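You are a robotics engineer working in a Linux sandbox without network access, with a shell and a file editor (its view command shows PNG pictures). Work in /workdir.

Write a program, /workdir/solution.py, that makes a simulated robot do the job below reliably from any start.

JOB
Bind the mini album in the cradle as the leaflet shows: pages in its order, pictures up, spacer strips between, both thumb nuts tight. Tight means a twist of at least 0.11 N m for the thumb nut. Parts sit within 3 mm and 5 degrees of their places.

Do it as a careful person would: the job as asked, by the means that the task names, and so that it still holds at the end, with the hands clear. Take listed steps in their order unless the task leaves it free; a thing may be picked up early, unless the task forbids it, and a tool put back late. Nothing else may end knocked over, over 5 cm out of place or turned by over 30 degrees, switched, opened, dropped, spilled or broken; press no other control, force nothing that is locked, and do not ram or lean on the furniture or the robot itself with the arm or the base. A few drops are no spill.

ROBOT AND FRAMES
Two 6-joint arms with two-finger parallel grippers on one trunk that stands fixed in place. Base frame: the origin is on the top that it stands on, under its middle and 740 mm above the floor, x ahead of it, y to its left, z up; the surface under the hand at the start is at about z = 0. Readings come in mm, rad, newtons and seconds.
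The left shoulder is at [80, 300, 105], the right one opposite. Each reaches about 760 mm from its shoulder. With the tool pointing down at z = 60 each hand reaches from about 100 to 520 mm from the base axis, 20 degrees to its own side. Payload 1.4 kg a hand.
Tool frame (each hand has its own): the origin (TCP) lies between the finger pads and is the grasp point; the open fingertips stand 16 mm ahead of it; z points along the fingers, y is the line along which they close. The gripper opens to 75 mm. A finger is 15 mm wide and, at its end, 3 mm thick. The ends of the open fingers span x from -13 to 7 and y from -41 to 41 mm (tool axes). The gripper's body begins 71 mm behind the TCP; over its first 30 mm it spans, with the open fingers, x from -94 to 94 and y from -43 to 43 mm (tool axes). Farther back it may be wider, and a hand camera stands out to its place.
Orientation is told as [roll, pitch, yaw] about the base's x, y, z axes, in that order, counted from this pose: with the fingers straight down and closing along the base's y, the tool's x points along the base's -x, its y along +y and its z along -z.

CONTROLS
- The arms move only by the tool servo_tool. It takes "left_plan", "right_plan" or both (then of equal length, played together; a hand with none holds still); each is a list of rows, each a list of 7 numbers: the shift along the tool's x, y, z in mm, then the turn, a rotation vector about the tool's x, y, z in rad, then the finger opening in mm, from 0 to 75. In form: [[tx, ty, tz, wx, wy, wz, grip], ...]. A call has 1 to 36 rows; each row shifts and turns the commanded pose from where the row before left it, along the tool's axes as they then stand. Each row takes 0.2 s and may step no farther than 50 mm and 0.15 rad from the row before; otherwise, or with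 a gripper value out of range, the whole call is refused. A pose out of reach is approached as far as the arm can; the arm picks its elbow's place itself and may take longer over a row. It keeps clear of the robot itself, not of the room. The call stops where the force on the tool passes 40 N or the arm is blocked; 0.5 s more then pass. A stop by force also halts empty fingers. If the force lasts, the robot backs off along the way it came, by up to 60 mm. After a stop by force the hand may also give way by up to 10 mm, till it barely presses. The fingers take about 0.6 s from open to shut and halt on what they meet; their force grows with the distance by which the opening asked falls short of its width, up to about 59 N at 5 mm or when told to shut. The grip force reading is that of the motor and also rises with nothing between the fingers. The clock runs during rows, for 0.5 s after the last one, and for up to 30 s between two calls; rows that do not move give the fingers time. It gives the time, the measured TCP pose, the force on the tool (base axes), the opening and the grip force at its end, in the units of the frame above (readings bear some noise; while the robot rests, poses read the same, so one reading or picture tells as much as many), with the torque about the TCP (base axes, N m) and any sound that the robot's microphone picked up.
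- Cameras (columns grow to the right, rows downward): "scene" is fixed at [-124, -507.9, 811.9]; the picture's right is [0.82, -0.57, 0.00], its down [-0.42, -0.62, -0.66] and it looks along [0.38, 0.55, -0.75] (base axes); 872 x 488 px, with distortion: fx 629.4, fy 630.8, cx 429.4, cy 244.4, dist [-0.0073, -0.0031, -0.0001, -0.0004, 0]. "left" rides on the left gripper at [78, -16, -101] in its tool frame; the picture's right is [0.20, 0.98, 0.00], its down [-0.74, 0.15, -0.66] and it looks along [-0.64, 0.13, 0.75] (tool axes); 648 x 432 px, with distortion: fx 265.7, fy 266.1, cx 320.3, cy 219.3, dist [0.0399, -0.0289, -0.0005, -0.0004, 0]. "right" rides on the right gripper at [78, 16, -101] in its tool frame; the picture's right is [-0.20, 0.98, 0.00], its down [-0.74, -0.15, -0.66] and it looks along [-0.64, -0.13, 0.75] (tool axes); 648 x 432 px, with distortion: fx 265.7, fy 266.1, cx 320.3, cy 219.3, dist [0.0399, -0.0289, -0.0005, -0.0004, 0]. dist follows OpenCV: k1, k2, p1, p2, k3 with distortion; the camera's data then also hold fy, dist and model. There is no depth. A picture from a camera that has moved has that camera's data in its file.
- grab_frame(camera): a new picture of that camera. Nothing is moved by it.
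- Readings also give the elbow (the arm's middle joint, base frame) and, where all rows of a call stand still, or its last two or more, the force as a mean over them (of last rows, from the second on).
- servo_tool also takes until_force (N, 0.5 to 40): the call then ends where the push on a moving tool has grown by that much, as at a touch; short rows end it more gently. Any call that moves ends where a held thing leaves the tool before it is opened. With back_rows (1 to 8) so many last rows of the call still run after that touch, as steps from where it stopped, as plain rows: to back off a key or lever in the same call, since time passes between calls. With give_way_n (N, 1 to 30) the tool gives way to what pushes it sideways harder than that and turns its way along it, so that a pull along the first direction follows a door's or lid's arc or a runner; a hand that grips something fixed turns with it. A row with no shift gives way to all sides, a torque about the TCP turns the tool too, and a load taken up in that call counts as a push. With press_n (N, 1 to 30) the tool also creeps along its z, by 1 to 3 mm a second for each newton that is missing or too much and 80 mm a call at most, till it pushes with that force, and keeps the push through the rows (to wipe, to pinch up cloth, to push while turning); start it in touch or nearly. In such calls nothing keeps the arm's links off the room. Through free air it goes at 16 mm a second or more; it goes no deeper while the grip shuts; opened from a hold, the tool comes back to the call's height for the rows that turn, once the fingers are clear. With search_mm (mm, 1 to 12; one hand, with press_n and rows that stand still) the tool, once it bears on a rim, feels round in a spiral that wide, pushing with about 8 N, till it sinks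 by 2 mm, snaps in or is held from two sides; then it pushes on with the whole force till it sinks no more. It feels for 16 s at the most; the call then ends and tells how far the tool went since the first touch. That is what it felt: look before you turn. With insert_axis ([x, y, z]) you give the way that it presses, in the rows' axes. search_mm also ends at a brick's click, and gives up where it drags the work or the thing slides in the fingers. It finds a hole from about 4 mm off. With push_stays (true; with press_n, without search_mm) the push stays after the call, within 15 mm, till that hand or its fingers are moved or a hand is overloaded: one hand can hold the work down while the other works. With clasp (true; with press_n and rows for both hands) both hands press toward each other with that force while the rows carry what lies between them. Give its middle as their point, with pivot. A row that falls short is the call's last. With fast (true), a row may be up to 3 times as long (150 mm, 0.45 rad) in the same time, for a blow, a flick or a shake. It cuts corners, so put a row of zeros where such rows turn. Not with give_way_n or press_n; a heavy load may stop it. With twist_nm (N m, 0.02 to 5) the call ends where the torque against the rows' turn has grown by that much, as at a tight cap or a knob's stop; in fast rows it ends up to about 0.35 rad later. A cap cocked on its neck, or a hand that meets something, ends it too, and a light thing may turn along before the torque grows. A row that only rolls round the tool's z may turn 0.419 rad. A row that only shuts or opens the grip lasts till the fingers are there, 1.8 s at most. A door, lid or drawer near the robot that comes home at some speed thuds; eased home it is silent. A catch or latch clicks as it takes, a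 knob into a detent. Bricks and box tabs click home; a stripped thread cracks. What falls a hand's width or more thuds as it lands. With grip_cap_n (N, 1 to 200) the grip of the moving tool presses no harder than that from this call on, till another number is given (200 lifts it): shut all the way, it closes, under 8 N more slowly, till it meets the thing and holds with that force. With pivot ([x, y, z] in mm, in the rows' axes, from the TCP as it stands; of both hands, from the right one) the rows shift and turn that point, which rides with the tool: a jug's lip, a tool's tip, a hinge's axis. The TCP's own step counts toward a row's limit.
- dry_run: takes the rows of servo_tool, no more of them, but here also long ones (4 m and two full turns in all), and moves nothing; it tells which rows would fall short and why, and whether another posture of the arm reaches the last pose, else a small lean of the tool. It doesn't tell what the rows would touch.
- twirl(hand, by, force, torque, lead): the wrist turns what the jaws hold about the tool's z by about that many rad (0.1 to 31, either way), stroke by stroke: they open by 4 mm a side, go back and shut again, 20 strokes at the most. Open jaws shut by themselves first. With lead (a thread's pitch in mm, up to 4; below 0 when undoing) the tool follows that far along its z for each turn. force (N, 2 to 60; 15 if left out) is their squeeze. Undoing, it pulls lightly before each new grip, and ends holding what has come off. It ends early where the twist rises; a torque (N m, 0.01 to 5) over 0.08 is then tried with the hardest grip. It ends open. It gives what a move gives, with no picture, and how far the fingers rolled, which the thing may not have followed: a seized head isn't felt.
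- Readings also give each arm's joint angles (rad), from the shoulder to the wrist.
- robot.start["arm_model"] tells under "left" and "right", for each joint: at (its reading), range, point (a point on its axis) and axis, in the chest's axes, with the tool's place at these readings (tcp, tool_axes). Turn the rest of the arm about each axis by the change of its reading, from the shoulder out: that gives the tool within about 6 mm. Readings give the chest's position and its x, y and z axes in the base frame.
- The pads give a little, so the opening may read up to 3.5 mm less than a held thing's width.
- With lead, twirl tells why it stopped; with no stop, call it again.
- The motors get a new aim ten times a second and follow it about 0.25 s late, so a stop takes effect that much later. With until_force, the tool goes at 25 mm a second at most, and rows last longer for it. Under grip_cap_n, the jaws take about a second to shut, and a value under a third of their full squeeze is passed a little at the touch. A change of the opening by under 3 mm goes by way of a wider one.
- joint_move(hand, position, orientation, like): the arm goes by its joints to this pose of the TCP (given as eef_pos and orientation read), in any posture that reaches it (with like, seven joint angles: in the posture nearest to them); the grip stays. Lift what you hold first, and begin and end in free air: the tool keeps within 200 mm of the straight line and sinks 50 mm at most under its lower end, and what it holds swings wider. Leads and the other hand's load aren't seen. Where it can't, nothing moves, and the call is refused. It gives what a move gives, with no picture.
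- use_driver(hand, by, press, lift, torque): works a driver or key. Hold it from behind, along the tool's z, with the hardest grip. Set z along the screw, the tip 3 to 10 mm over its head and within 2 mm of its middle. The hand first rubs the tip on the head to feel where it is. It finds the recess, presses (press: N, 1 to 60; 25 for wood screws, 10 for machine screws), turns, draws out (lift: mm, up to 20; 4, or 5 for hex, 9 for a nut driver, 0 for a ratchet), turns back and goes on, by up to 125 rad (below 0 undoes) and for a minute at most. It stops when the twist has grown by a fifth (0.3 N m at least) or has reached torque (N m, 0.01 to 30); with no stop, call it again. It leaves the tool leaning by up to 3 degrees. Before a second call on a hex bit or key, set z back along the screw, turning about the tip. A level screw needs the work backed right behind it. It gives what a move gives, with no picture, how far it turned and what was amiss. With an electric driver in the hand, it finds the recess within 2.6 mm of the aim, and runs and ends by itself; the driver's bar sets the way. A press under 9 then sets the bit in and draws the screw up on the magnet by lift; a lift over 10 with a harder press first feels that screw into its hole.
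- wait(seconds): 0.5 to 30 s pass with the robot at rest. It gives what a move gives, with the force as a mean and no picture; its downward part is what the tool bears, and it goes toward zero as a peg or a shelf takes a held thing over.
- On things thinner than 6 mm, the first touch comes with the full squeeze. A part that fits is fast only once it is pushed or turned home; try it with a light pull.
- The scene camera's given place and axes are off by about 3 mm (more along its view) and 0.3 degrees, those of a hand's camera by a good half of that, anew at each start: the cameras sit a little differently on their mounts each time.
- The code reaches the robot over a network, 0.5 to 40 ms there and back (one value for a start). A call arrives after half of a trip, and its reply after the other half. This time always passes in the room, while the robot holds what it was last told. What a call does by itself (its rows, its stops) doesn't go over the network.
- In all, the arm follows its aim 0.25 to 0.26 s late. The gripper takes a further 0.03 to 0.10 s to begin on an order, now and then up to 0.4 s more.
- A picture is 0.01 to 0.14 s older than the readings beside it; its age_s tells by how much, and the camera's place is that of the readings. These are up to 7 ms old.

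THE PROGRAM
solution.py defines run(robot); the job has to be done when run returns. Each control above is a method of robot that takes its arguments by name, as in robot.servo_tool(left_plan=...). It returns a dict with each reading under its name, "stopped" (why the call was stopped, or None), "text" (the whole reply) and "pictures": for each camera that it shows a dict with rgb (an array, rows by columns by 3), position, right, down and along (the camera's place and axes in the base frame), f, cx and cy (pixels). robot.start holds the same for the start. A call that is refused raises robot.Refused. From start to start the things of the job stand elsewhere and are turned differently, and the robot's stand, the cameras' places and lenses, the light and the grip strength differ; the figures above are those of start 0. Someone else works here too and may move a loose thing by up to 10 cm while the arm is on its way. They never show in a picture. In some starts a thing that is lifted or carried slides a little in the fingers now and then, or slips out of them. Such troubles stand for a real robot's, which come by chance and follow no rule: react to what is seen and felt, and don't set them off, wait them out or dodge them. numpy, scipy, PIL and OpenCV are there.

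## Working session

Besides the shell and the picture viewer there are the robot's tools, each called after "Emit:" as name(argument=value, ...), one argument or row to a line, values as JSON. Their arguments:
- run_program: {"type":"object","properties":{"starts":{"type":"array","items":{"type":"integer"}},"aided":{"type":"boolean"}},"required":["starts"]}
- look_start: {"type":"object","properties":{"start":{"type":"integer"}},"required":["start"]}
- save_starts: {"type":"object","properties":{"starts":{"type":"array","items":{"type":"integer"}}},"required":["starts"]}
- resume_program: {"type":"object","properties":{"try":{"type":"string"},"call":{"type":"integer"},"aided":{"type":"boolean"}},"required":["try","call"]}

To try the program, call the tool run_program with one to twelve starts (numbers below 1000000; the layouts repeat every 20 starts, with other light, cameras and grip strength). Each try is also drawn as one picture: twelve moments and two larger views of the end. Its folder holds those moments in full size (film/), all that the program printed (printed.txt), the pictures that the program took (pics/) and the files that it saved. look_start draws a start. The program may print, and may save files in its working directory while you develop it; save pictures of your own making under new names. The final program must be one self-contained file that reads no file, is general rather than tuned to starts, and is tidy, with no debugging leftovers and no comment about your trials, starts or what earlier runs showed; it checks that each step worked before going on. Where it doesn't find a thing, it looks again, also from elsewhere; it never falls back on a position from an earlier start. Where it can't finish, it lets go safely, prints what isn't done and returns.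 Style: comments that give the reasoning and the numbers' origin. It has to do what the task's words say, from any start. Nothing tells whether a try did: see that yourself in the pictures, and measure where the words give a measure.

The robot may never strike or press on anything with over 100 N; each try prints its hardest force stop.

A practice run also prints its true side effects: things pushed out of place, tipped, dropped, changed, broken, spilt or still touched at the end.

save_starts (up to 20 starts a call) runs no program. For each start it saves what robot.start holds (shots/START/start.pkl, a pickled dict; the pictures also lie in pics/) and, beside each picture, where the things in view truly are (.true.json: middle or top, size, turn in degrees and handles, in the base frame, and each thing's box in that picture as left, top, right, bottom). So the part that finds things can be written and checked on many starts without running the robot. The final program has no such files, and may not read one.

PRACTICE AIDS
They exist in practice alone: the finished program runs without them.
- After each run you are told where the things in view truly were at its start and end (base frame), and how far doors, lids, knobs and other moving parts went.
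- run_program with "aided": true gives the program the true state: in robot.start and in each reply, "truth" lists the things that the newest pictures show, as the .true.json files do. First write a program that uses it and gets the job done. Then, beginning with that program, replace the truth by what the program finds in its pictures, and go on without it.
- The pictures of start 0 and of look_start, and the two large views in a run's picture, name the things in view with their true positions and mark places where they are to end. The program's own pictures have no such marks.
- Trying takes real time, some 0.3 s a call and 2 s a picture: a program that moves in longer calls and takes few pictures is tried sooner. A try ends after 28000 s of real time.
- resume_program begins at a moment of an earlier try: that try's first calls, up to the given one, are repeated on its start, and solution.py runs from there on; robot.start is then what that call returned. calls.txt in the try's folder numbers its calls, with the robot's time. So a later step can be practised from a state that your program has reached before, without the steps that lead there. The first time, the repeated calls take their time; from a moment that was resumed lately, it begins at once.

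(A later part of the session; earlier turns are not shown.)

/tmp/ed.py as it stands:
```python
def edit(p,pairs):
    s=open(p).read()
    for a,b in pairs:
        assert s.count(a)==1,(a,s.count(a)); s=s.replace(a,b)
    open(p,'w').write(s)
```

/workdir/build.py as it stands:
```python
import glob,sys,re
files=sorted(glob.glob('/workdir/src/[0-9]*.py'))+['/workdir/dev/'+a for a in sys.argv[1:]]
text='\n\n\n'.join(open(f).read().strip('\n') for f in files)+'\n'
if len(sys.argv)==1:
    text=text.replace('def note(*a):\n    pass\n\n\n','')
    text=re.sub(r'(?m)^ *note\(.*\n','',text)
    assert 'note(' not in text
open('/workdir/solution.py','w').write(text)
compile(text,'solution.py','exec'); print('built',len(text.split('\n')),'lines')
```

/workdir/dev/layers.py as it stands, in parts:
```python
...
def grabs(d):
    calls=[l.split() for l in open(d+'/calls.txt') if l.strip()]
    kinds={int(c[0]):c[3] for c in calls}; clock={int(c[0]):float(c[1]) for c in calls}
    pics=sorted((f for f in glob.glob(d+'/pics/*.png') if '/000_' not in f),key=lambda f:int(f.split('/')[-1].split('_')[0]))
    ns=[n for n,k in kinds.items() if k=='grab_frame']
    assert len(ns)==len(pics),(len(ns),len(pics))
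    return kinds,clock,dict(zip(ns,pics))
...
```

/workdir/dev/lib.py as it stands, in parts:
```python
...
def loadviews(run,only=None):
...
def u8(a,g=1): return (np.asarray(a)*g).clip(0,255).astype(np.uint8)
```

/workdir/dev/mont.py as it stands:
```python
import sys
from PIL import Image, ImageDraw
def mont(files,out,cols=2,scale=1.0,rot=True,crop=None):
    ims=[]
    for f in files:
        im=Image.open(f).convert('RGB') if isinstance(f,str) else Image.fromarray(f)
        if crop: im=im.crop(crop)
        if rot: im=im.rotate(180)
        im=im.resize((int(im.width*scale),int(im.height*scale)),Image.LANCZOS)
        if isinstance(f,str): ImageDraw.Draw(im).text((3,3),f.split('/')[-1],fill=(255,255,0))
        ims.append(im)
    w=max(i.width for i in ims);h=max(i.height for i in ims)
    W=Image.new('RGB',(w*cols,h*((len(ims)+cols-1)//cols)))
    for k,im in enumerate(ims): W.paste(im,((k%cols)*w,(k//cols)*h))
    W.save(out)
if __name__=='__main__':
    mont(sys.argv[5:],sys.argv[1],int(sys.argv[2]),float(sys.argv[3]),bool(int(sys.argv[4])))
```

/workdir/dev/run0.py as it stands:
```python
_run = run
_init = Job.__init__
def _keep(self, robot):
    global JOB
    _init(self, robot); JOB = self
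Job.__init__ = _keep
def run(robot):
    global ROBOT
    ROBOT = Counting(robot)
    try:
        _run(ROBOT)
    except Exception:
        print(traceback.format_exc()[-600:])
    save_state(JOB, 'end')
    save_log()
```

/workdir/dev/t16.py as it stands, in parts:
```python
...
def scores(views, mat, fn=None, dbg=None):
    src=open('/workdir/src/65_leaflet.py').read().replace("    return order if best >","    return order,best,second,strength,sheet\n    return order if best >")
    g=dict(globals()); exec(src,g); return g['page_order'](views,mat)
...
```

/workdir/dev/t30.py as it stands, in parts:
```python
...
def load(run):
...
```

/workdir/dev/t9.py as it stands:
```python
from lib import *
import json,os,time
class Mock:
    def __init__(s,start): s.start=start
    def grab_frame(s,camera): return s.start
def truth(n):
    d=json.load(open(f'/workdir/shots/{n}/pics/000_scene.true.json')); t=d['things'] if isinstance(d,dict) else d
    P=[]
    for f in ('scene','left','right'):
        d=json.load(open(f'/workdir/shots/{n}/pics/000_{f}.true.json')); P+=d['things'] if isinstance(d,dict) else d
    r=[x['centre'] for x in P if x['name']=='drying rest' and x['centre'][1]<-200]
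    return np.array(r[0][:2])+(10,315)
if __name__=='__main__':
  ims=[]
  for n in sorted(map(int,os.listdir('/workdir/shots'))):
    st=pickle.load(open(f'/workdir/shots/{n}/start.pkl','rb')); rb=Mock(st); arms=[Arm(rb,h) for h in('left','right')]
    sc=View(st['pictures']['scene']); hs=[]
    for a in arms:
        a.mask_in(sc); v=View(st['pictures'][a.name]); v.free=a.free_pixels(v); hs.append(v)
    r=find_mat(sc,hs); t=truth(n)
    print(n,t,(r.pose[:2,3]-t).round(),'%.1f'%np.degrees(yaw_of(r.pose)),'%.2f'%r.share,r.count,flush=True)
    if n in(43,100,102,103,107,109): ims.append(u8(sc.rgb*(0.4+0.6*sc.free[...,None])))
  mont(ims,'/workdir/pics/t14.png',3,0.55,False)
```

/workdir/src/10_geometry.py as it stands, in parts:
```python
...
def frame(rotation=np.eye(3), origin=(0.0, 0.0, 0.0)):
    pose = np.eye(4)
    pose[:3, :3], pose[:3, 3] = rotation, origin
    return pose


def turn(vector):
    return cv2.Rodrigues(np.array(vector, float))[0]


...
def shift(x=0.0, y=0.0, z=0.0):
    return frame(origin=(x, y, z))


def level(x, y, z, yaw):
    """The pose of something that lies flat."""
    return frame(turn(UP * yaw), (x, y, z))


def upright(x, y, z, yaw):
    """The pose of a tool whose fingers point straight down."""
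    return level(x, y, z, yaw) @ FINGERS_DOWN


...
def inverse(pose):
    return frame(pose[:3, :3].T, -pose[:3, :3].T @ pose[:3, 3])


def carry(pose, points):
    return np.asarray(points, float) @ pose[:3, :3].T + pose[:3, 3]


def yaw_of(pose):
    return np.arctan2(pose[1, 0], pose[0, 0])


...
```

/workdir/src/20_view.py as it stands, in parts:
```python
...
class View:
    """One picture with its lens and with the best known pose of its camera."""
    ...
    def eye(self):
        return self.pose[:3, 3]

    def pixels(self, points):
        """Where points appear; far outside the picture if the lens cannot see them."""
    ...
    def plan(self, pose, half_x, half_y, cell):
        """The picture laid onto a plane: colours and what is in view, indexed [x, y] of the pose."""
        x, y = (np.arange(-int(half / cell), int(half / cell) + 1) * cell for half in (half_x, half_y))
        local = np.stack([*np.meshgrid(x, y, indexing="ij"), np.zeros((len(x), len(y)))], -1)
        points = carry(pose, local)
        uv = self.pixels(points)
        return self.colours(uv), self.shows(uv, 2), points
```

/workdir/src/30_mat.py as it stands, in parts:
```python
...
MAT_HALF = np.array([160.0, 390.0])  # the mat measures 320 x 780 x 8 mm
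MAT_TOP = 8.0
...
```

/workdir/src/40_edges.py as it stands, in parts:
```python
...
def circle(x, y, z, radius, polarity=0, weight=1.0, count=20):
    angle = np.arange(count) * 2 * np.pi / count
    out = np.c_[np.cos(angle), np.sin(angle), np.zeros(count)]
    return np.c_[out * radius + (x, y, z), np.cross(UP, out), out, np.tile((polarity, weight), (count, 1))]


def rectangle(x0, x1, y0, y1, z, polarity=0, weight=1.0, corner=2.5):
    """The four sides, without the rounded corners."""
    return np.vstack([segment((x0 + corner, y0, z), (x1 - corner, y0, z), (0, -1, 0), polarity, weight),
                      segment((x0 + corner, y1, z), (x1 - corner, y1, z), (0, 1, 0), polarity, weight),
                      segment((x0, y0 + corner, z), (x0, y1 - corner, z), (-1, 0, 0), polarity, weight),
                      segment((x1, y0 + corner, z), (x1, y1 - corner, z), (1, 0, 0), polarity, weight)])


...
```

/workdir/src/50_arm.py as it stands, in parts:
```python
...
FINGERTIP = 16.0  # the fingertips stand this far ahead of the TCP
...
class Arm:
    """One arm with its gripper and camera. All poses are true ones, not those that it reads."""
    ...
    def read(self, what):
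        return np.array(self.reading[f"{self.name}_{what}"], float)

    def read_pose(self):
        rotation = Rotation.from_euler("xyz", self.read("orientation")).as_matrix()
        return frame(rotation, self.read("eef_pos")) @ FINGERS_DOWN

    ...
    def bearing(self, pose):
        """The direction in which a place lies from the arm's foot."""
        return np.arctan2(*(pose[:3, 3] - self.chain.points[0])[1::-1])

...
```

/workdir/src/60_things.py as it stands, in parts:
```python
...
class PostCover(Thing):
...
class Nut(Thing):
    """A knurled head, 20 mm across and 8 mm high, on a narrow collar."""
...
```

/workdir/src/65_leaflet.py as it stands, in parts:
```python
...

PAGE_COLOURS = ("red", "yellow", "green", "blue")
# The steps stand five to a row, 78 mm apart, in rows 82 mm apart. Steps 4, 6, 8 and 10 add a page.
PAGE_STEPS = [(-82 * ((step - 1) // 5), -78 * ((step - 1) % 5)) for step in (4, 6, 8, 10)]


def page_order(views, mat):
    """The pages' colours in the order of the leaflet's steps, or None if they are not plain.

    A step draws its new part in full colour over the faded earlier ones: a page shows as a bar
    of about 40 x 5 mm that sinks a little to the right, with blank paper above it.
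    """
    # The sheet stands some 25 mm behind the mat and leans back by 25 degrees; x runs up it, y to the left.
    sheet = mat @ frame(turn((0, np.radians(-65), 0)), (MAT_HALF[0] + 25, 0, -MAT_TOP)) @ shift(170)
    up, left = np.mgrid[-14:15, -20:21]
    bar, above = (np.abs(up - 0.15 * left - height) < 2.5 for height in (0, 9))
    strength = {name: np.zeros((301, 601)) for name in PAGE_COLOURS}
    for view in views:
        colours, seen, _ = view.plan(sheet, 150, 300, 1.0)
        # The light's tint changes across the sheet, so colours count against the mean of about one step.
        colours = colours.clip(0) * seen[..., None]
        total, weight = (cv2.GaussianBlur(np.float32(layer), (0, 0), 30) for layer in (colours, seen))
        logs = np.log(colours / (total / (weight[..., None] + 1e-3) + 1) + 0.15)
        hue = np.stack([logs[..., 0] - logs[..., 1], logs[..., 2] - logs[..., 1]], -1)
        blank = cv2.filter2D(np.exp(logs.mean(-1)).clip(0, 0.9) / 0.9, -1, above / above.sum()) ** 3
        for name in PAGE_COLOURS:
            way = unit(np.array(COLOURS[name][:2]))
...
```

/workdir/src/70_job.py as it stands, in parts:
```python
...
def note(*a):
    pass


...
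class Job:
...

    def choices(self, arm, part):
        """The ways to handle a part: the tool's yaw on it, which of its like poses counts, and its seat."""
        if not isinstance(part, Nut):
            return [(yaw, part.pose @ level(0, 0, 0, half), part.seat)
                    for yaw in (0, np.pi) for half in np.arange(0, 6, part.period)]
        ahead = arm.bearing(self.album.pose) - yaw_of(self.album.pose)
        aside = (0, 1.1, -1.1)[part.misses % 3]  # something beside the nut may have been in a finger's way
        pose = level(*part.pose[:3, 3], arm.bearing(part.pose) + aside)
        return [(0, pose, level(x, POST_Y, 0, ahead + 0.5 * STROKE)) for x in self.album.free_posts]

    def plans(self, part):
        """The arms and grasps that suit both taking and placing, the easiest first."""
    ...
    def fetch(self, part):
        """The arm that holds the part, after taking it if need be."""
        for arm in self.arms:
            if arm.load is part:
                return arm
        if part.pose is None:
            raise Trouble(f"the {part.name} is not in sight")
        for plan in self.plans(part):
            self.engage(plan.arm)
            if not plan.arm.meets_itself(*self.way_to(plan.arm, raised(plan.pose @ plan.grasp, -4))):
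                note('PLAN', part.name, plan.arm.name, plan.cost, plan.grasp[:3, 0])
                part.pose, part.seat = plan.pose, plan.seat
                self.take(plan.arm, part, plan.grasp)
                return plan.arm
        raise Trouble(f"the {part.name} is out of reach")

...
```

View /workdir/runs/061_start212/film.png

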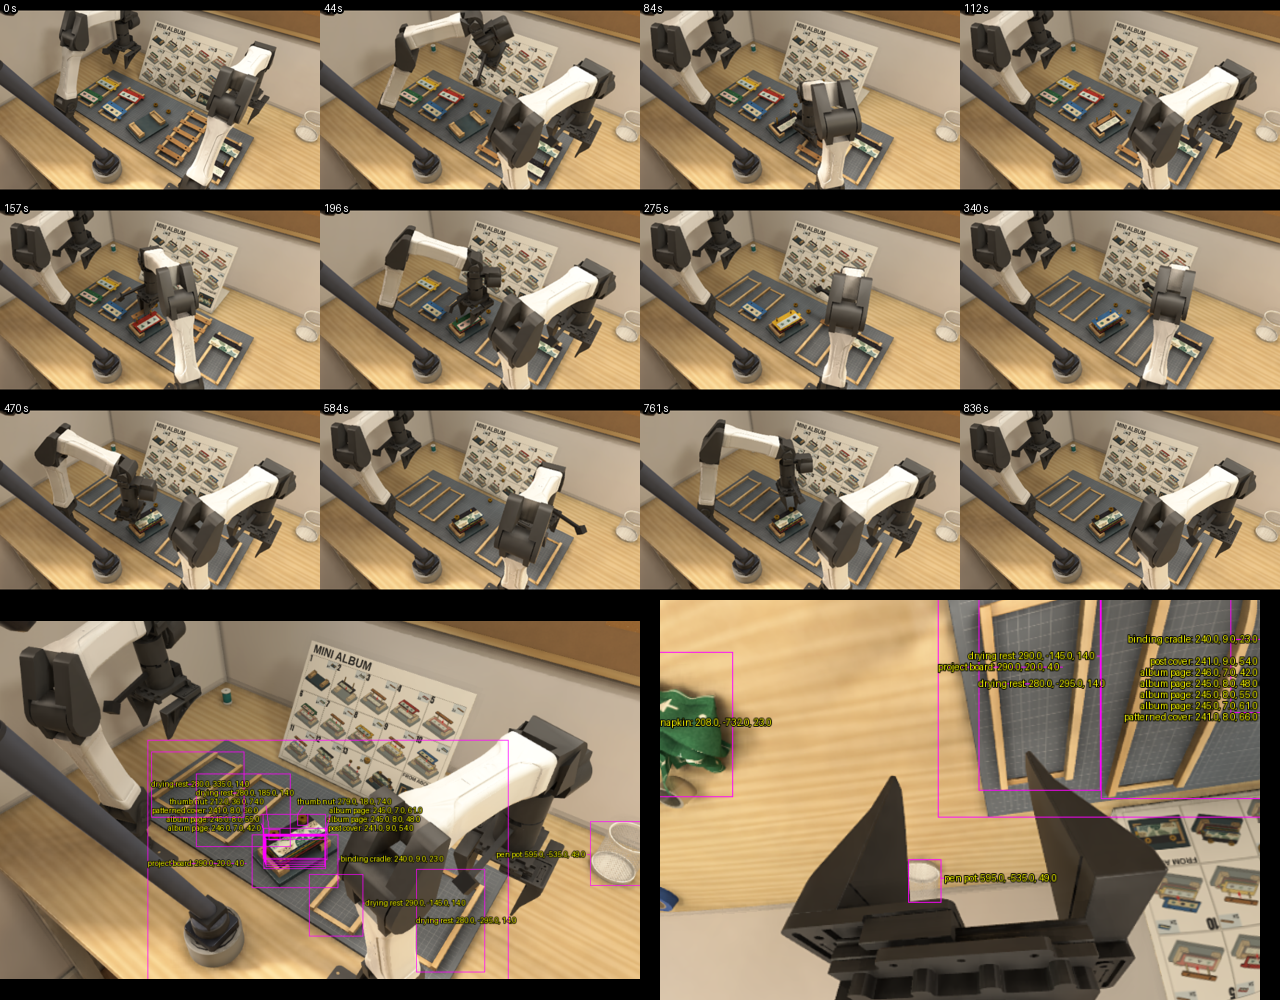

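```bash
cd /workdir/dev && export PYTHONPATH=$PYTHONPATH:/workdir/dev && cat > t44.py <<'EOF'
from t9 import *
ims=[]
for n in (0,7,354,366):
    st=pickle.load(open(f'/workdir/shots/{n}/start.pkl','rb')); rb=Mock(st); sc=View(st['pictures']['scene'])
    for h in ('left','right'):
        a=Arm(rb,h); P=a.read_pose(); c=sc.pixels(carry(P,(0,0,-70))).astype(int); S=4
        big=cv2.resize(u8(np.pad(sc.rgb,((100,100),(100,100),(0,0))),1.6)[c[1]+40:c[1]+160,c[0]+40:c[0]+160],None,fx=S,fy=S,interpolation=cv2.INTER_CUBIC)
        for (hx,hy),col in (((94,43),(255,0,0)),((43,94),(0,255,0))):
            q=sc.pixels(carry(P,[(-hx,-hy,-71),(-hx,hy,-71),(hx,hy,-71),(hx,-hy,-71)]))
            cv2.polylines(big,[np.int32((q-c+60.5)*S)],True,col,1)
        cv2.circle(big,tuple(np.int32((sc.pixels(P[:3,3])-c+60.5)*S)),3,(0,255,255),-1)
        ims.append(big)
mont(ims,'/workdir/pics/t44.png',4,1,False)
EOF
python t44.py
```

```text
(no output)
```

View /workdir/pics/t44.png

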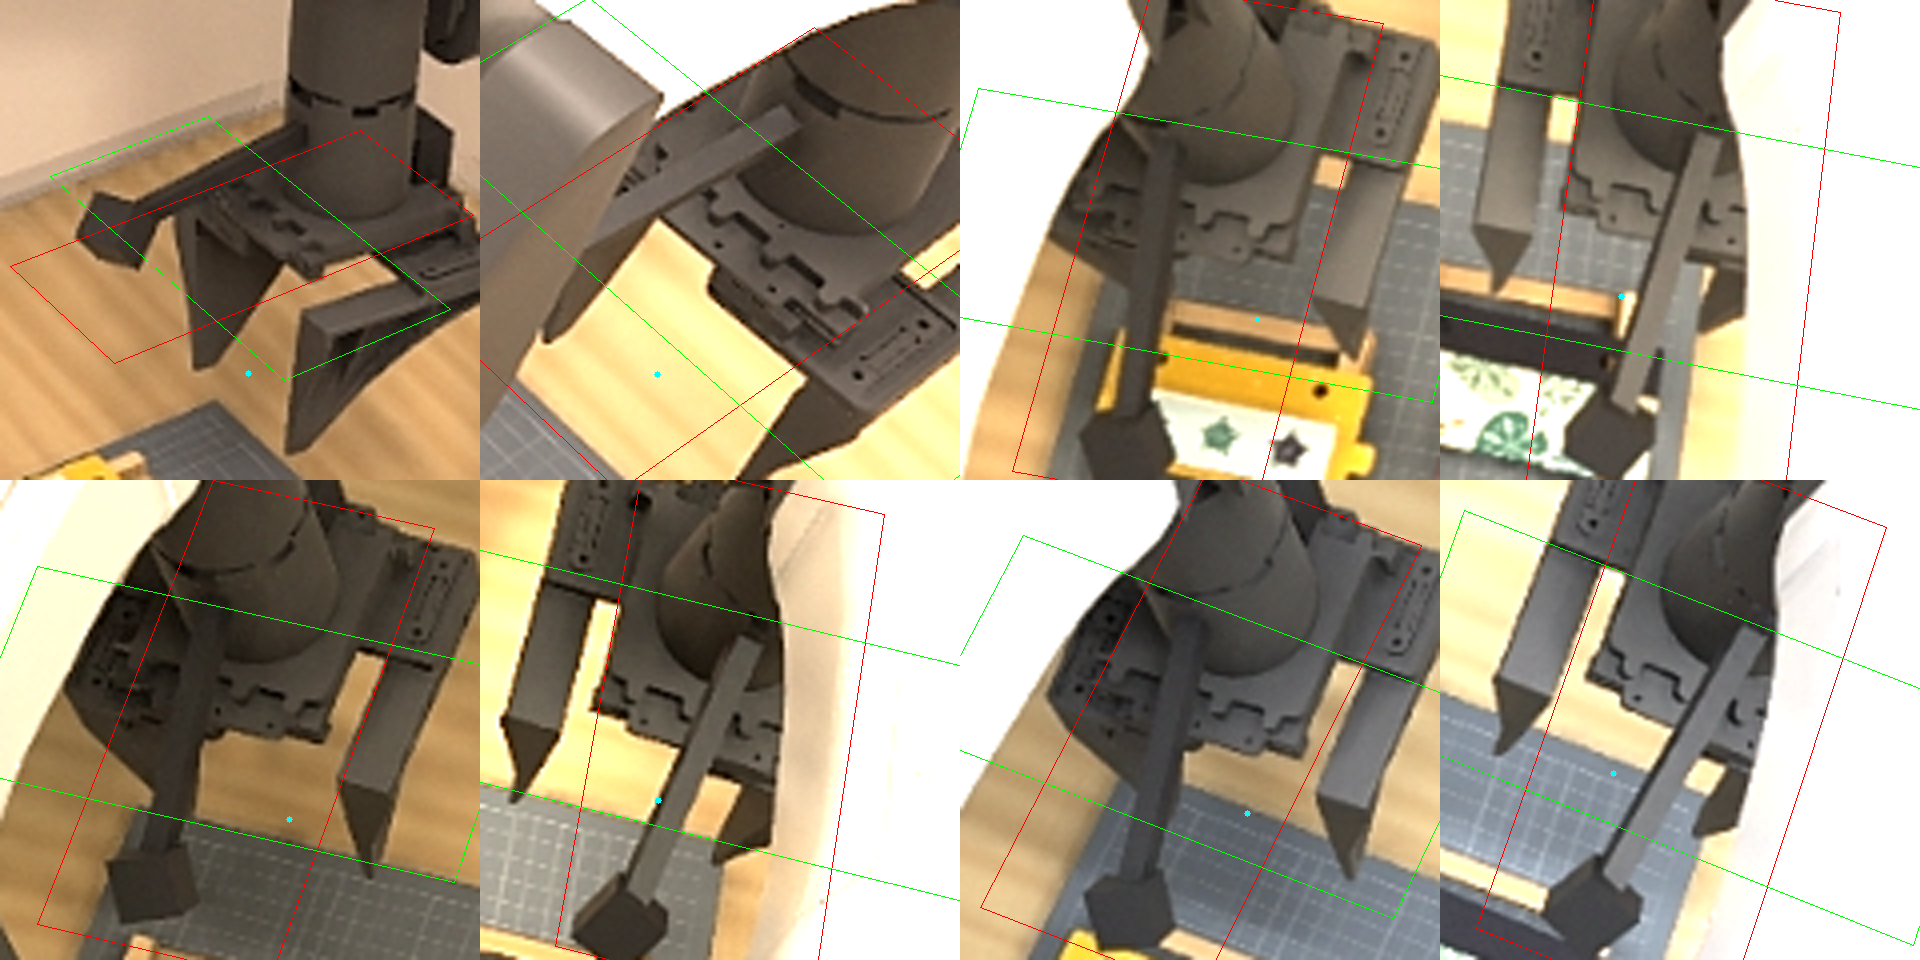

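```bash
cd /workdir/dev && export PYTHONPATH=$PYTHONPATH:/workdir/dev && cat > t45.py <<'EOF'
from lib import *
from scipy.optimize import minimize
for s in (201,211,193,195,198,199,332):
    V=loadviews(f'060_start{s}',range(12)); V=[v for v in V if v is not None and v.sure and 'read_leaflet' in v.where]
    mat=V[0].mat
    def cost(p):
        sheet=mat@level(160+p[0],0,-8,np.radians(p[2]))@frame(turn((0,np.radians(p[1]-90),0)))@shift(130)
        (a,sa,_),(b,sb,_)=(v.plan(sheet,100,170,1.0) for v in V[:2]); m=sa&sb
        a,b=(np.float32(x.mean(2)) for x in(a,b)); a,b=(cv2.GaussianBlur(x,(0,0),1.5)-cv2.GaussianBlur(x,(0,0),8) for x in(a,b))
        return -np.corrcoef(a[m],b[m])[0,1]
    p=min(([d,t,0] for d in range(5,70,4) for t in range(10,40,3)),key=cost)
    r=minimize(cost,p,method='Nelder-Mead',options=dict(initial_simplex=np.array(p)+np.r_[np.zeros((1,3)),np.eye(3)*2],xatol=.1))
    print(s,r.x.round(1),round(-r.fun,2),flush=True)
EOF
python t45.py
```

```text
Traceback (most recent call last):
  File "/workdir/dev/t45.py", line 5, in <module>
    mat=V[0].mat
        ~^^^
IndexError: list index out of range
```

```bash
cd /workdir/dev && export PYTHONPATH=$PYTHONPATH:/workdir/dev && python - <<'EOF'
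from lib import *
for s in (201,211,193):
    V=loadviews(f'060_start{s}',range(13))
    print([(v.where,v.sure) for v in V if v is not None][8:])
EOF
sed -i "s/ and v.sure and 'read_leaflet' in v.where/ and 'read_leaflet' in v.where/; s/print(s,r.x/print(s,[v.sure for v in V],r.x/" t45.py; python t45.py
```

```text
[('survey<look_round', True), ('read_leaflet<bind', False), ('read_leaflet<bind', False), ('see_lying<reach_for', True), ('see_lying<reach_for', True)]
[('survey<look_round', True), ('read_leaflet<bind', False), ('read_leaflet<bind', False), ('see_lying<reach_for', True), ('see_lying<reach_for', True)]
[('survey<look_round', True), ('read_leaflet<bind', False), ('read_leaflet<bind', False), ('see_lying<reach_for', True), ('see_lying<reach_for', True)]
201 [False, False] [17.6 29.7  1.2] 0.99
211 [False, False] [22.9 29.8  0.9] 0.99
193 [False, False] [25.5 29.5  1.7] 0.99
195 [False, False] [20.1 29.5  0.4] 0.97
198 [False, False] [19.2 29.6 -0.4] 0.97
199 [False, False] [22.8 29.6  0. ] 0.99
332 [False, False] [19.5 29.8 -0.9] 0.99
```

```bash
cd /workdir/dev && export PYTHONPATH=$PYTHONPATH:/workdir/dev && sed "s/V=\[v for v in V if v is not None and 'read_leaflet' in v.where\]/V=[v for v in V if v is not None and 'survey' in v.where]; V=[V[1],V[4]]/; s/shift(130)/shift(90)/; s/100,170,1.0/70,170,1.0/" t45.py > t46.py && python t46.py; cd ..; cp solution.py /tmp/solution_final_061.py; cat > solution.py <<'EOF'
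def run(robot):
    def show(tag, r):
        print(tag, r['left_eef_pos'], r['left_contact_force'], r['left_moment'], r.get('stopped'))
    r = robot.start
    show('start', r)
    g = r['left_opening']
    show('wait', robot.wait(seconds=0.6))
    for k in range(3):
        r = robot.servo_tool(left_plan=[[0, 0, -4, 0, 0, 0, g]] * 2)
        show('up', r)
    print([(t['name'], t['centre']) for t in robot.grab_frame(camera='left')['truth'] if 'nut' in t['name']])
    robot.grab_frame(camera='scene')
EOF
```

```text
201 [True, True] [ 5. 10.  0.] nan
211 [True, True] [ 5. 10.  0.] nan
193 [True, True] [ 5. 10.  0.] nan
195 [True, True] [ 5. 10.  0.] nan
198 [True, True] [ 5. 10.  0.] nan
199 [True, True] [ 5. 10.  0.] nan
332 [True, True] [ 5. 10.  0.] nan
numpy/lib/_function_base_impl.py:571: RuntimeWarning: Mean of empty slice.
  avg = a.mean(axis, **keepdims_kw)
numpy/_core/_methods.py:136: RuntimeWarning: invalid value encountered in divide
  ret = um.true_divide(
numpy/lib/_function_base_impl.py:3057: RuntimeWarning: Degrees of freedom <= 0 for slice
  c = cov(x, y, rowvar, dtype=dtype)
numpy/lib/_function_base_impl.py:2914: RuntimeWarning: divide by zero encountered in divide
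  c *= np.true_divide(1, fact)
numpy/lib/_function_base_impl.py:2914: RuntimeWarning: invalid value encountered in multiply
  c *= np.true_divide(1, fact)
```

Emit:
resume_program(
  try="061_start212",
  call=474,
  aided=true,
)

```text
start 212: the program ran to its end; ended at 610 s after 6 calls; force stops 0; side effects: none; picture: runs/062_start212/film.png
truly, at the start (base frame, mm): binding cradle middle [240.0, 9.0, 23.0], turned 165.0 degrees; post cover middle [225.0, -295.0, 42.0], turned -90.0 degrees; spacer strip middle [182.0, -145.0, 22.0], turned -89.0 degrees; album page middle [335.0, 181.0, 23.0], turned -87.0 degrees; spacer strip middle [236.0, -145.0, 22.0], turned -92.0 degrees; album page middle [225.0, 331.0, 23.0], turned -89.0 degrees; spacer strip middle [290.0, -145.0, 22.0], turned -90.0 degrees; album page middle [335.0, 331.0, 23.0], turned -91.0 degrees; spacer strip middle [344.0, -145.0, 22.0], turned -88.0 degrees; album page middle [225.0, 181.0, 23.0], turned -93.0 degrees; spacer strip middle [398.0, -145.0, 22.0], turned -91.0 degrees; patterned cover middle [335.0, -295.0, 22.0], turned -92.0 degrees; thumb nut middle [360.0, 55.0, 14.0], turned 90.0 degrees; thumb nut middle [360.0, -15.0, 14.0], turned 90.0 degrees; drying rest middle [280.0, 335.0, 14.0], turned -90.0 degrees; drying rest middle [280.0, -295.0, 14.0], turned -90.0 degrees
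truly, at the end (base frame, mm): binding cradle middle [240.0, 9.0, 23.0], turned 165.0 degrees; post cover middle [240.0, 9.0, 54.0], turned -15.0 degrees; spacer strip middle [246.0, 27.0, 43.0], turned 165.0 degrees; album page middle [245.0, 8.0, 42.0], turned -15.0 degrees; spacer strip middle [245.0, 27.0, 37.0], turned -15.0 degrees; album page middle [245.0, 8.0, 48.0], turned -15.0 degrees; spacer strip middle [245.0, 28.0, 50.0], turned 165.0 degrees; album page middle [245.0, 8.0, 55.0], turned -15.0 degrees; spacer strip middle [245.0, 27.0, 56.0], turned -15.0 degrees; album page middle [245.0, 7.0, 61.0], turned -16.0 degrees; patterned cover middle [241.0, 8.0, 66.0], turned -15.0 degrees; thumb nut middle [424.0, 20.0, 14.0], turned 92.0 degrees; thumb nut middle [212.0, 36.0, 74.0], turned 90.0 degrees; leaflet middle [571.0, 39.0, 133.0], turned -90.0 degrees; project board middle [290.0, 20.0, 4.0], turned -90.0 degrees; drying rest middle [280.0, -295.0, 14.0], turned -90.0 degrees
start [419.1, 14.3, 40.0] [-5.5, 3.5, -1.4] [0.0, 0.04, -0.01] stopped in row 5 (left hand): the force on the tool changed by as much as was asked; the commanded pose now lies on the row's line, as far along as the tool got
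wait [419.1, 14.3, 40.0] [-5.8, 3.8, -0.5] [0.01, 0.01, -0.03] None
up [419.8, 13.4, 48.3] [-6.8, 4.8, -1.8] [-0.03, -0.07, -0.01] None
up [419.6, 13.3, 56.3] [-9.8, 6.7, -2.9] [-0.04, -0.04, -0.02] None
up [419.5, 13.6, 65.6] [-7.2, 5.0, -2.6] [-0.02, -0.05, 0.03] None
[('thumb nut', [424.0, 20.0, 14.0]), ('thumb nut', [212.0, 36.0, 74.0])]
```

```bash
cd /workdir && cp dev/keep/final_061.py solution.py && md5sum solution.py
```

```text
adb501cccf8f9a14b307fa1c104b8cb4  solution.py
```

```bash
cd /workdir && cat > solution.py <<'EOF'
def run(robot):
    def show(tag, r):
        print(tag, r['left_eef_pos'], r['left_contact_force'], r['left_moment'], r.get('stopped'))
    r = robot.start
    show('start', r)
    g = r['left_opening']
    for dz in (-6, 6, 8, 4, 4, 2, 2, 2, 2, 2, 2, 2, 2):
        r = robot.servo_tool(left_plan=[[0, 0, dz / 2, 0, 0, 0, g]] * 2)
        show(dz, r)
        if abs(r['left_contact_force'][2]) > 14: break
    print([(t['name'], t['centre'], t['size'], t['tilt'], t['foot_top_z']) for t in robot.grab_frame(camera='left')['truth'] if 'leaflet' in t['name']])
    robot.grab_frame(camera='scene')
EOF
```

```text
(no output)
```

Emit:
resume_program(
  try="061_start212",
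  call=472,
  aided=true,
)

```text
start 212: the program ran to its end; ended at 616 s after 15 calls; force stops 0; side effects: album leaflet is still touched; picture: runs/063_start212/film.png
truly, at the start (base frame, mm): binding cradle middle [240.0, 9.0, 23.0], turned 165.0 degrees; post cover middle [225.0, -295.0, 42.0], turned -90.0 degrees; spacer strip middle [182.0, -145.0, 22.0], turned -89.0 degrees; album page middle [335.0, 181.0, 23.0], turned -87.0 degrees; spacer strip middle [236.0, -145.0, 22.0], turned -92.0 degrees; album page middle [225.0, 331.0, 23.0], turned -89.0 degrees; spacer strip middle [290.0, -145.0, 22.0], turned -90.0 degrees; album page middle [335.0, 331.0, 23.0], turned -91.0 degrees; spacer strip middle [344.0, -145.0, 22.0], turned -88.0 degrees; album page middle [225.0, 181.0, 23.0], turned -93.0 degrees; spacer strip middle [398.0, -145.0, 22.0], turned -91.0 degrees; patterned cover middle [335.0, -295.0, 22.0], turned -92.0 degrees; thumb nut middle [360.0, 55.0, 14.0], turned 90.0 degrees; thumb nut middle [360.0, -15.0, 14.0], turned 90.0 degrees; drying rest middle [280.0, 335.0, 14.0], turned -90.0 degrees; drying rest middle [280.0, -295.0, 14.0], turned -90.0 degrees
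truly, at the end (base frame, mm): binding cradle middle [240.0, 9.0, 23.0], turned 165.0 degrees; post cover middle [240.0, 9.0, 54.0], turned -15.0 degrees; spacer strip middle [246.0, 27.0, 43.0], turned 165.0 degrees; album page middle [245.0, 8.0, 42.0], turned -15.0 degrees; spacer strip middle [245.0, 27.0, 37.0], turned -15.0 degrees; album page middle [245.0, 8.0, 48.0], turned -15.0 degrees; album page middle [245.0, 8.0, 55.0], turned -15.0 degrees; album page middle [245.0, 7.0, 61.0], turned -16.0 degrees; patterned cover middle [241.0, 8.0, 66.0], turned -15.0 degrees; thumb nut middle [424.0, 20.0, 14.0], turned 92.0 degrees; thumb nut middle [212.0, 36.0, 74.0], turned 90.0 degrees; project board middle [290.0, 20.0, 4.0], turned -90.0 degrees; leaflet middle [567.0, 39.0, 133.0], turned -91.0 degrees; drying rest middle [280.0, -295.0, 14.0], turned -90.0 degrees; drying rest middle [290.0, -145.0, 14.0], turned -90.0 degrees; drying rest middle [280.0, 185.0, 14.0], turned -90.0 degrees
start [422.2, 14.4, 67.6] [-4.2, 2.9, -0.2] [0.03, 0.08, 0.03] None
-6 [422.4, 14.5, 72.6] [-6.3, 4.0, -3.1] [-0.02, -0.05, 0.0] None
6 [421.1, 15.3, 64.8] [8.4, -6.6, 2.0] [0.05, 0.03, 0.03] None
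8 [421.8, 14.9, 56.9] [7.5, -5.6, 1.7] [0.02, 0.06, 0.03] None
4 [422.6, 14.2, 53.9] [7.0, -4.7, 0.9] [0.03, 0.03, 0.08] None
4 [422.0, 14.4, 49.1] [5.6, -4.1, 1.3] [0.0, 0.04, 0.01] None
2 [422.3, 14.9, 47.4] [7.8, -5.4, 1.7] [0.05, -0.05, 0.08] None
2 [421.7, 15.1, 46.3] [6.4, -5.1, 3.3] [0.07, -0.21, 0.03] None
2 [421.2, 15.4, 45.0] [4.3, -4.3, 4.6] [0.04, -0.23, 0.04] None
2 [421.2, 15.4, 44.5] [-2.8, 2.5, 1.5] [-0.01, -0.34, 0.12] None
2 [420.6, 15.6, 43.3] [3.2, -2.6, 5.7] [0.05, -0.47, 0.08] None
2 [420.0, 15.7, 42.1] [2.3, -1.6, 6.8] [0.05, -0.63, 0.11] None
2 [419.3, 16.0, 40.5] [2.5, -4.3, 7.8] [0.1, -0.88, 0.09] None
2 [419.3, 16.0, 40.0] [-1.6, -1.2, 8.2] [0.06, -0.85, 0.1] None
[('leaflet', [567.0, 39.0, 133.0], [420.0, 193.0, 265.0], 0, [0.0, 265.0])]
```

```bash
cd /workdir && cp dev/keep/final_061.py solution.py && md5sum solution.py
```

```text
adb501cccf8f9a14b307fa1c104b8cb4  solution.py
```

```bash
cd /workdir && export PYTHONPATH=$PYTHONPATH:/workdir/dev && cat dev/moved.py; grep -l "thumb nut is no longer" runs/*/printed.txt runs/*/notes.txt 2>/dev/null | sed 's/\/[a-z]*.txt//' | sort -u | tr '\n' ' '; echo; for f in $(grep -l "TROUBLE the thumb nut is no longer" runs/0[45]*/notes.txt); do echo $f; grep -A12 "TROUBLE the thumb nut is no longer" $f | grep -E "found|TROUBLE" | cut -c1-160; done; python - <<'EOF'
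from layers import *
kinds,clock,pics=grabs('/workdir/runs/061_start214')
T=[]
for n,f in pics.items():
    if n in(339,341) or 458<=n<=490:
        im=np.array(Image.open(f).convert('RGB'))[::-1,::-1]
        t=cv2.resize(im,(324,216),interpolation=cv2.INTER_AREA); cv2.putText(t,f'{n} {clock[n]:.0f}s '+f.split('_')[-1][:-4],(2,14),0,.5,(255,255,0),1); T.append(t)
while len(T)%5: T.append(T[0]*0)
Image.fromarray(np.vstack([np.hstack(T[i:i+5]) for i in range(0,len(T),5)])).save('/tmp/n.png')
EOF
```

```text
import glob,pickle,sys,numpy as np
for d in sorted(sum([glob.glob(f'/workdir/runs/{a}*') for a in sys.argv[1:]],[])):
    L=sum((pickle.load(open(f,'rb')) for f in sorted(glob.glob(f'{d}/views*.pkl'))),[])
    seen=[]
    first=True
    for k,v in enumerate(L):
        for t in v['truth'] or []:
            c=np.array(t['centre'])
            if t['foot_top_z'][0]>21.5 or t['name'] in('napkin',): continue
            if not any(n==t['name'] and np.linalg.norm(c-p)<3.5 for n,p in seen):
                if k>7 and t['name'] not in('drying rest',): print(d.split('/')[-1],k,v['where'],t['name'],c,t['yaw'],t['tilt'])
                seen.append((t['name'],c))
    n={}
    for a,p in seen: n[a]=n.get(a,0)+1
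    print(d.split('/')[-1],{a:b for a,b in n.items() if a in('thumb nut','spacer strip','album page','post cover','patterned cover','binding cradle')})
runs/017_start1 runs/033_start36 runs/039_start12 runs/039_start17 runs/039_start9 runs/046_start37 runs/047_start73 runs/048_start66 runs/048_start79 runs/050_start167 runs/051_start176 runs/052_start188 runs/061_start212 runs/061_start214 
runs/046_start37/notes.txt
#143 c341 390s TROUBLE the thumb nut is no longer where it was
#149 c358 414s found [('thumb nut', [372.0, 3.0, 8.0]), ('thumb nut', [302.0, 32.0, 8.0])]
runs/047_start73/notes.txt
#145 c343 401s TROUBLE the thumb nut is no longer where it was
#151 c360 425s found [('thumb nut', [422.0, 46.0, 8.0]), ('thumb nut', [372.0, 75.0, 8.0])]
runs/048_start66/notes.txt
#158 c371 408s TROUBLE the thumb nut is no longer where it was
#164 c388 432s found [('thumb nut', [359.0, -46.0, 8.0]), ('thumb nut', [360.0, 56.0, 8.0])]
runs/048_start79/notes.txt
#213 c518 616s TROUBLE the thumb nut is no longer where it was
#219 c535 640s found [('thumb nut', [334.0, 6.0, 8.0])]
runs/051_start176/notes.txt
#177 c442 556s TROUBLE the thumb nut is no longer where it was
#183 c458 575s found [('thumb nut', [367.0, 85.0, 8.0])]
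runs/052_start188/notes.txt
#148 c349 391s TROUBLE the thumb nut is no longer where it was
#154 c366 415s found [('thumb nut', [409.0, 105.0, 8.0]), ('thumb nut', [366.0, 119.0, 8.0])]
```

View /tmp/n.png

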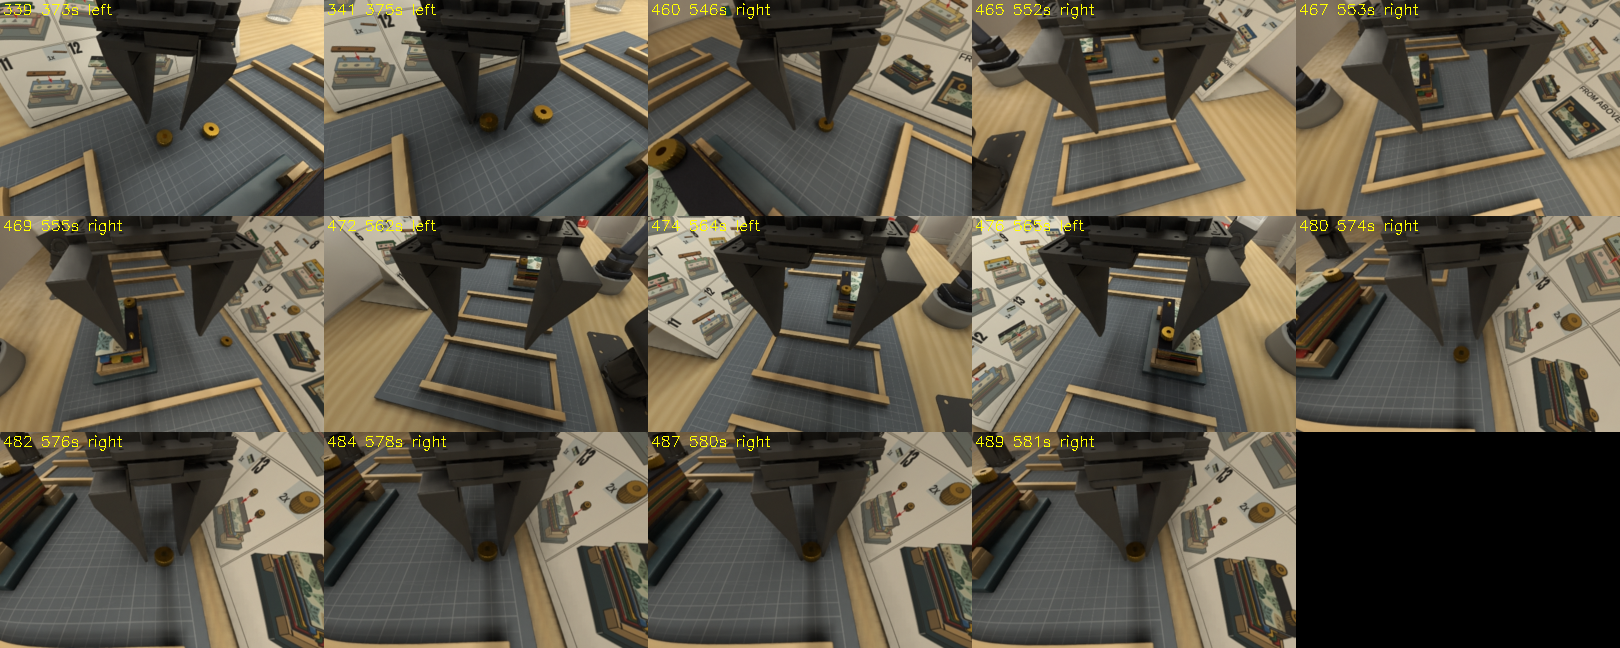

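```bash
cd /workdir && python - <<'EOF'
exec(open('/tmp/ed.py').read())
edit('src/65_leaflet.py',[
("""PAGE_COLOURS = ("red", "yellow", "green", "blue")
""","""PAGE_COLOURS = ("red", "yellow", "green", "blue")
# In the mat's frame: the sheet stands some 25 mm behind it and leans back by 25 degrees; x runs up it, y to the left.
SHEET = frame(turn((0, np.radians(-65), 0)), (MAT_HALF[0] + 25, 0, -MAT_TOP))
"""),
("""    # The sheet stands some 25 mm behind the mat and leans back by 25 degrees; x runs up it, y to the left.
    sheet = mat @ frame(turn((0, np.radians(-65), 0)), (MAT_HALF[0] + 25, 0, -MAT_TOP)) @ shift(170)
""",""),
("view.plan(sheet, 150, 300, 1.0)","view.plan(mat @ SHEET @ shift(170), 150, 300, 1.0)"),
])
edit('src/70_job.py',[
('''    def choices(self, arm, part):
''','''    def room_at(self, pose):
        """By how many mm, up to 12, the gripper keeps off the leaflet and the album when it takes a nut there."""
        tool = pose @ upright(0, 0, FINGERTIP, 0)
        body = rectangle(-94, 94, -43, 43, -71, corner=0)[:, :3]
        fingers = rectangle(-70, 8, -41, 41, -55, corner=0)[:, :3]  # their outline as high up as the album reaches
        before_leaflet = carry(inverse(self.mat @ SHEET) @ tool, body)[:, 2]
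        beside_album = (np.abs(carry(inverse(self.album.pose) @ tool, fingers)[:, :2]) - PostCover.half).max(1)
        return min(12, before_leaflet.min(), beside_album.min())

    def choices(self, arm, part):
'''),
("""        aside = (0, 1.1, -1.1)[part.misses % 3]  # something beside the nut may have been in a finger's way
        pose = level(*part.pose[:3, 3], arm.bearing(part.pose) + aside)
""","""        poses = [level(*part.pose[:3, 3], arm.bearing(part.pose) + aside) for aside in (0, 1.1, -1.1, 0.55, -0.55)]
        poses.sort(key=self.room_at, reverse=True)
        # One miss may only mean that it was moved; after more, something else may be in a finger's way.
        pose = poses[max(part.misses - 1, 0) % len(poses)]
"""),
("""                note('PLAN', part.name, plan.arm.name, plan.cost, plan.grasp[:3, 0])
""","""                note('PLAN', part.name, plan.arm.name, plan.cost, plan.grasp[:3, 0], plan.pose[:3, 3], np.degrees(yaw_of(plan.pose)), float(self.room_at(plan.pose)))
"""),
])
EOF
export PYTHONPATH=$PYTHONPATH:/workdir/dev; cd dev; python - <<'EOF'
from t9 import *
st=pickle.load(open('/workdir/shots/0/start.pkl','rb')); j=Job(Mock(st)); j.mat=level(290,20,8,0)
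for alb in (level(230,20,32,-np.pi/2),level(228,38,32,-0.07)):
  j.album.pose=alb
  for p in ((360,55),(342,-3),(345,71),(424,20),(440,100),(440,-60),(302,32),(292,-20),(230,108),(230,-68),(168,20)):
    n=Nut(); n.pose=level(*p,8,0); out=[]
    for m in (0,2,3,4):
        n.misses=m; pl=next(j.plans(n),None)
        out.append(None if pl is None else '%s %4.0f r%3.0f c%.2f'%(pl.arm.name[0],np.degrees(yaw_of(pl.pose)),j.room_at(pl.pose),pl.cost))
    print(p,out)
EOF
```

```text
(360, 55) ['l  -39 r 12 c0.01', 'l   24 r 12 c0.01', 'l -102 r 12 c0.01', 'l   -8 r 12 c0.01']
(342, -3) ['l  -47 r 12 c0.01', 'l   16 r 12 c0.01', 'l -110 r 12 c0.01', 'l  -16 r 12 c0.01']
(345, 71) ['l  -39 r 12 c0.01', 'l   24 r 12 c0.01', 'l -102 r 12 c0.01', 'l   -7 r 12 c0.01']
(424, 20) ['l -101 r 12 c0.02', 'l  -69 r 12 c0.03', 'l   -6 r -2 c0.03', 'l  -38 r -4 c0.03']
(440, 100) ['l  -91 r 12 c0.01', 'l  -59 r -5 c0.01', 'l    4 r-16 c0.01', 'l   35 r-20 c0.01']
(440, -60) ['r   95 r 12 c0.02', 'r   64 r -0 c0.03', 'r    1 r-14 c0.03', 'r   32 r-20 c0.03']
(302, 32) ['l   15 r 12 c0.01', 'l  -16 r 12 c0.01', 'l  -48 r  7 c0.01', 'l  -79 r  0 c0.01']
(292, -20) ['l    9 r 12 c0.01', 'l  -23 r 12 c0.01', 'l  -54 r -2 c0.01', 'l  -86 r -9 c0.01']
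(230, 108) ['l   15 r-10 c0.01', 'l  -17 r-16 c0.01', 'l  -80 r-29 c0.01', 'l -112 r-29 c0.01']
(230, -68) ['r   -9 r-11 c0.01', 'r   22 r-18 c0.01', 'r  117 r-29 c0.01', 'r   85 r-29 c0.01']
(168, 20) ['l -132 r -3 c0.01', 'l -100 r-10 c0.01', 'l  -69 r-24 c0.01', 'l   -6 r-25 c0.01']
(360, 55) ['l  -39 r 12 c0.01', 'l   24 r 12 c0.01', 'l -102 r 12 c0.01', 'l   -8 r 12 c0.01']
(342, -3) ['l  -47 r 12 c0.01', 'l   16 r 12 c0.01', 'l -110 r 12 c0.01', 'l  -16 r 12 c0.01']
(345, 71) ['l  -39 r 12 c0.01', 'l   24 r 12 c0.01', 'l   -7 r 12 c0.01', 'l  -70 r 12 c0.01']
(424, 20) ['l -101 r 12 c0.02', 'l  -69 r 12 c0.03', 'l   -6 r -2 c0.03', 'l  -38 r -4 c0.03']
(440, 100) ['l  -91 r 12 c0.01', 'l  -59 r -5 c0.01', 'l    4 r-16 c0.01', 'l   35 r-20 c0.01']
(440, -60) ['r   95 r 12 c0.02', 'r   64 r -0 c0.03', 'r    1 r-14 c0.03', 'r   32 r-20 c0.03']
(302, 32) ['l  -16 r  3 c0.01', 'l   15 r -1 c0.01', 'l  -48 r-11 c0.01', 'l  -79 r-24 c0.01']
(292, -20) ['l  -54 r 12 c0.01', 'l  -86 r 12 c0.01', 'l  -23 r  8 c0.01', 'l -117 r  0 c0.01']
(230, 108) ['l   15 r -1 c0.01', 'l  -17 r-13 c0.01', 'l -112 r-30 c0.01', 'l  -80 r-30 c0.01']
(230, -68) ['r   -9 r 12 c0.01', 'r   22 r  8 c0.01', 'r   85 r  5 c0.01', 'r   54 r -5 c0.01']
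(168, 20) ['l -132 r -9 c0.01', 'l -100 r-14 c0.01', 'l  -69 r-29 c0.01', 'l  -37 r-29 c0.01']
```

```bash
cd /workdir && python build.py hooks.py run0.py
```

```text
built 2014 lines
```

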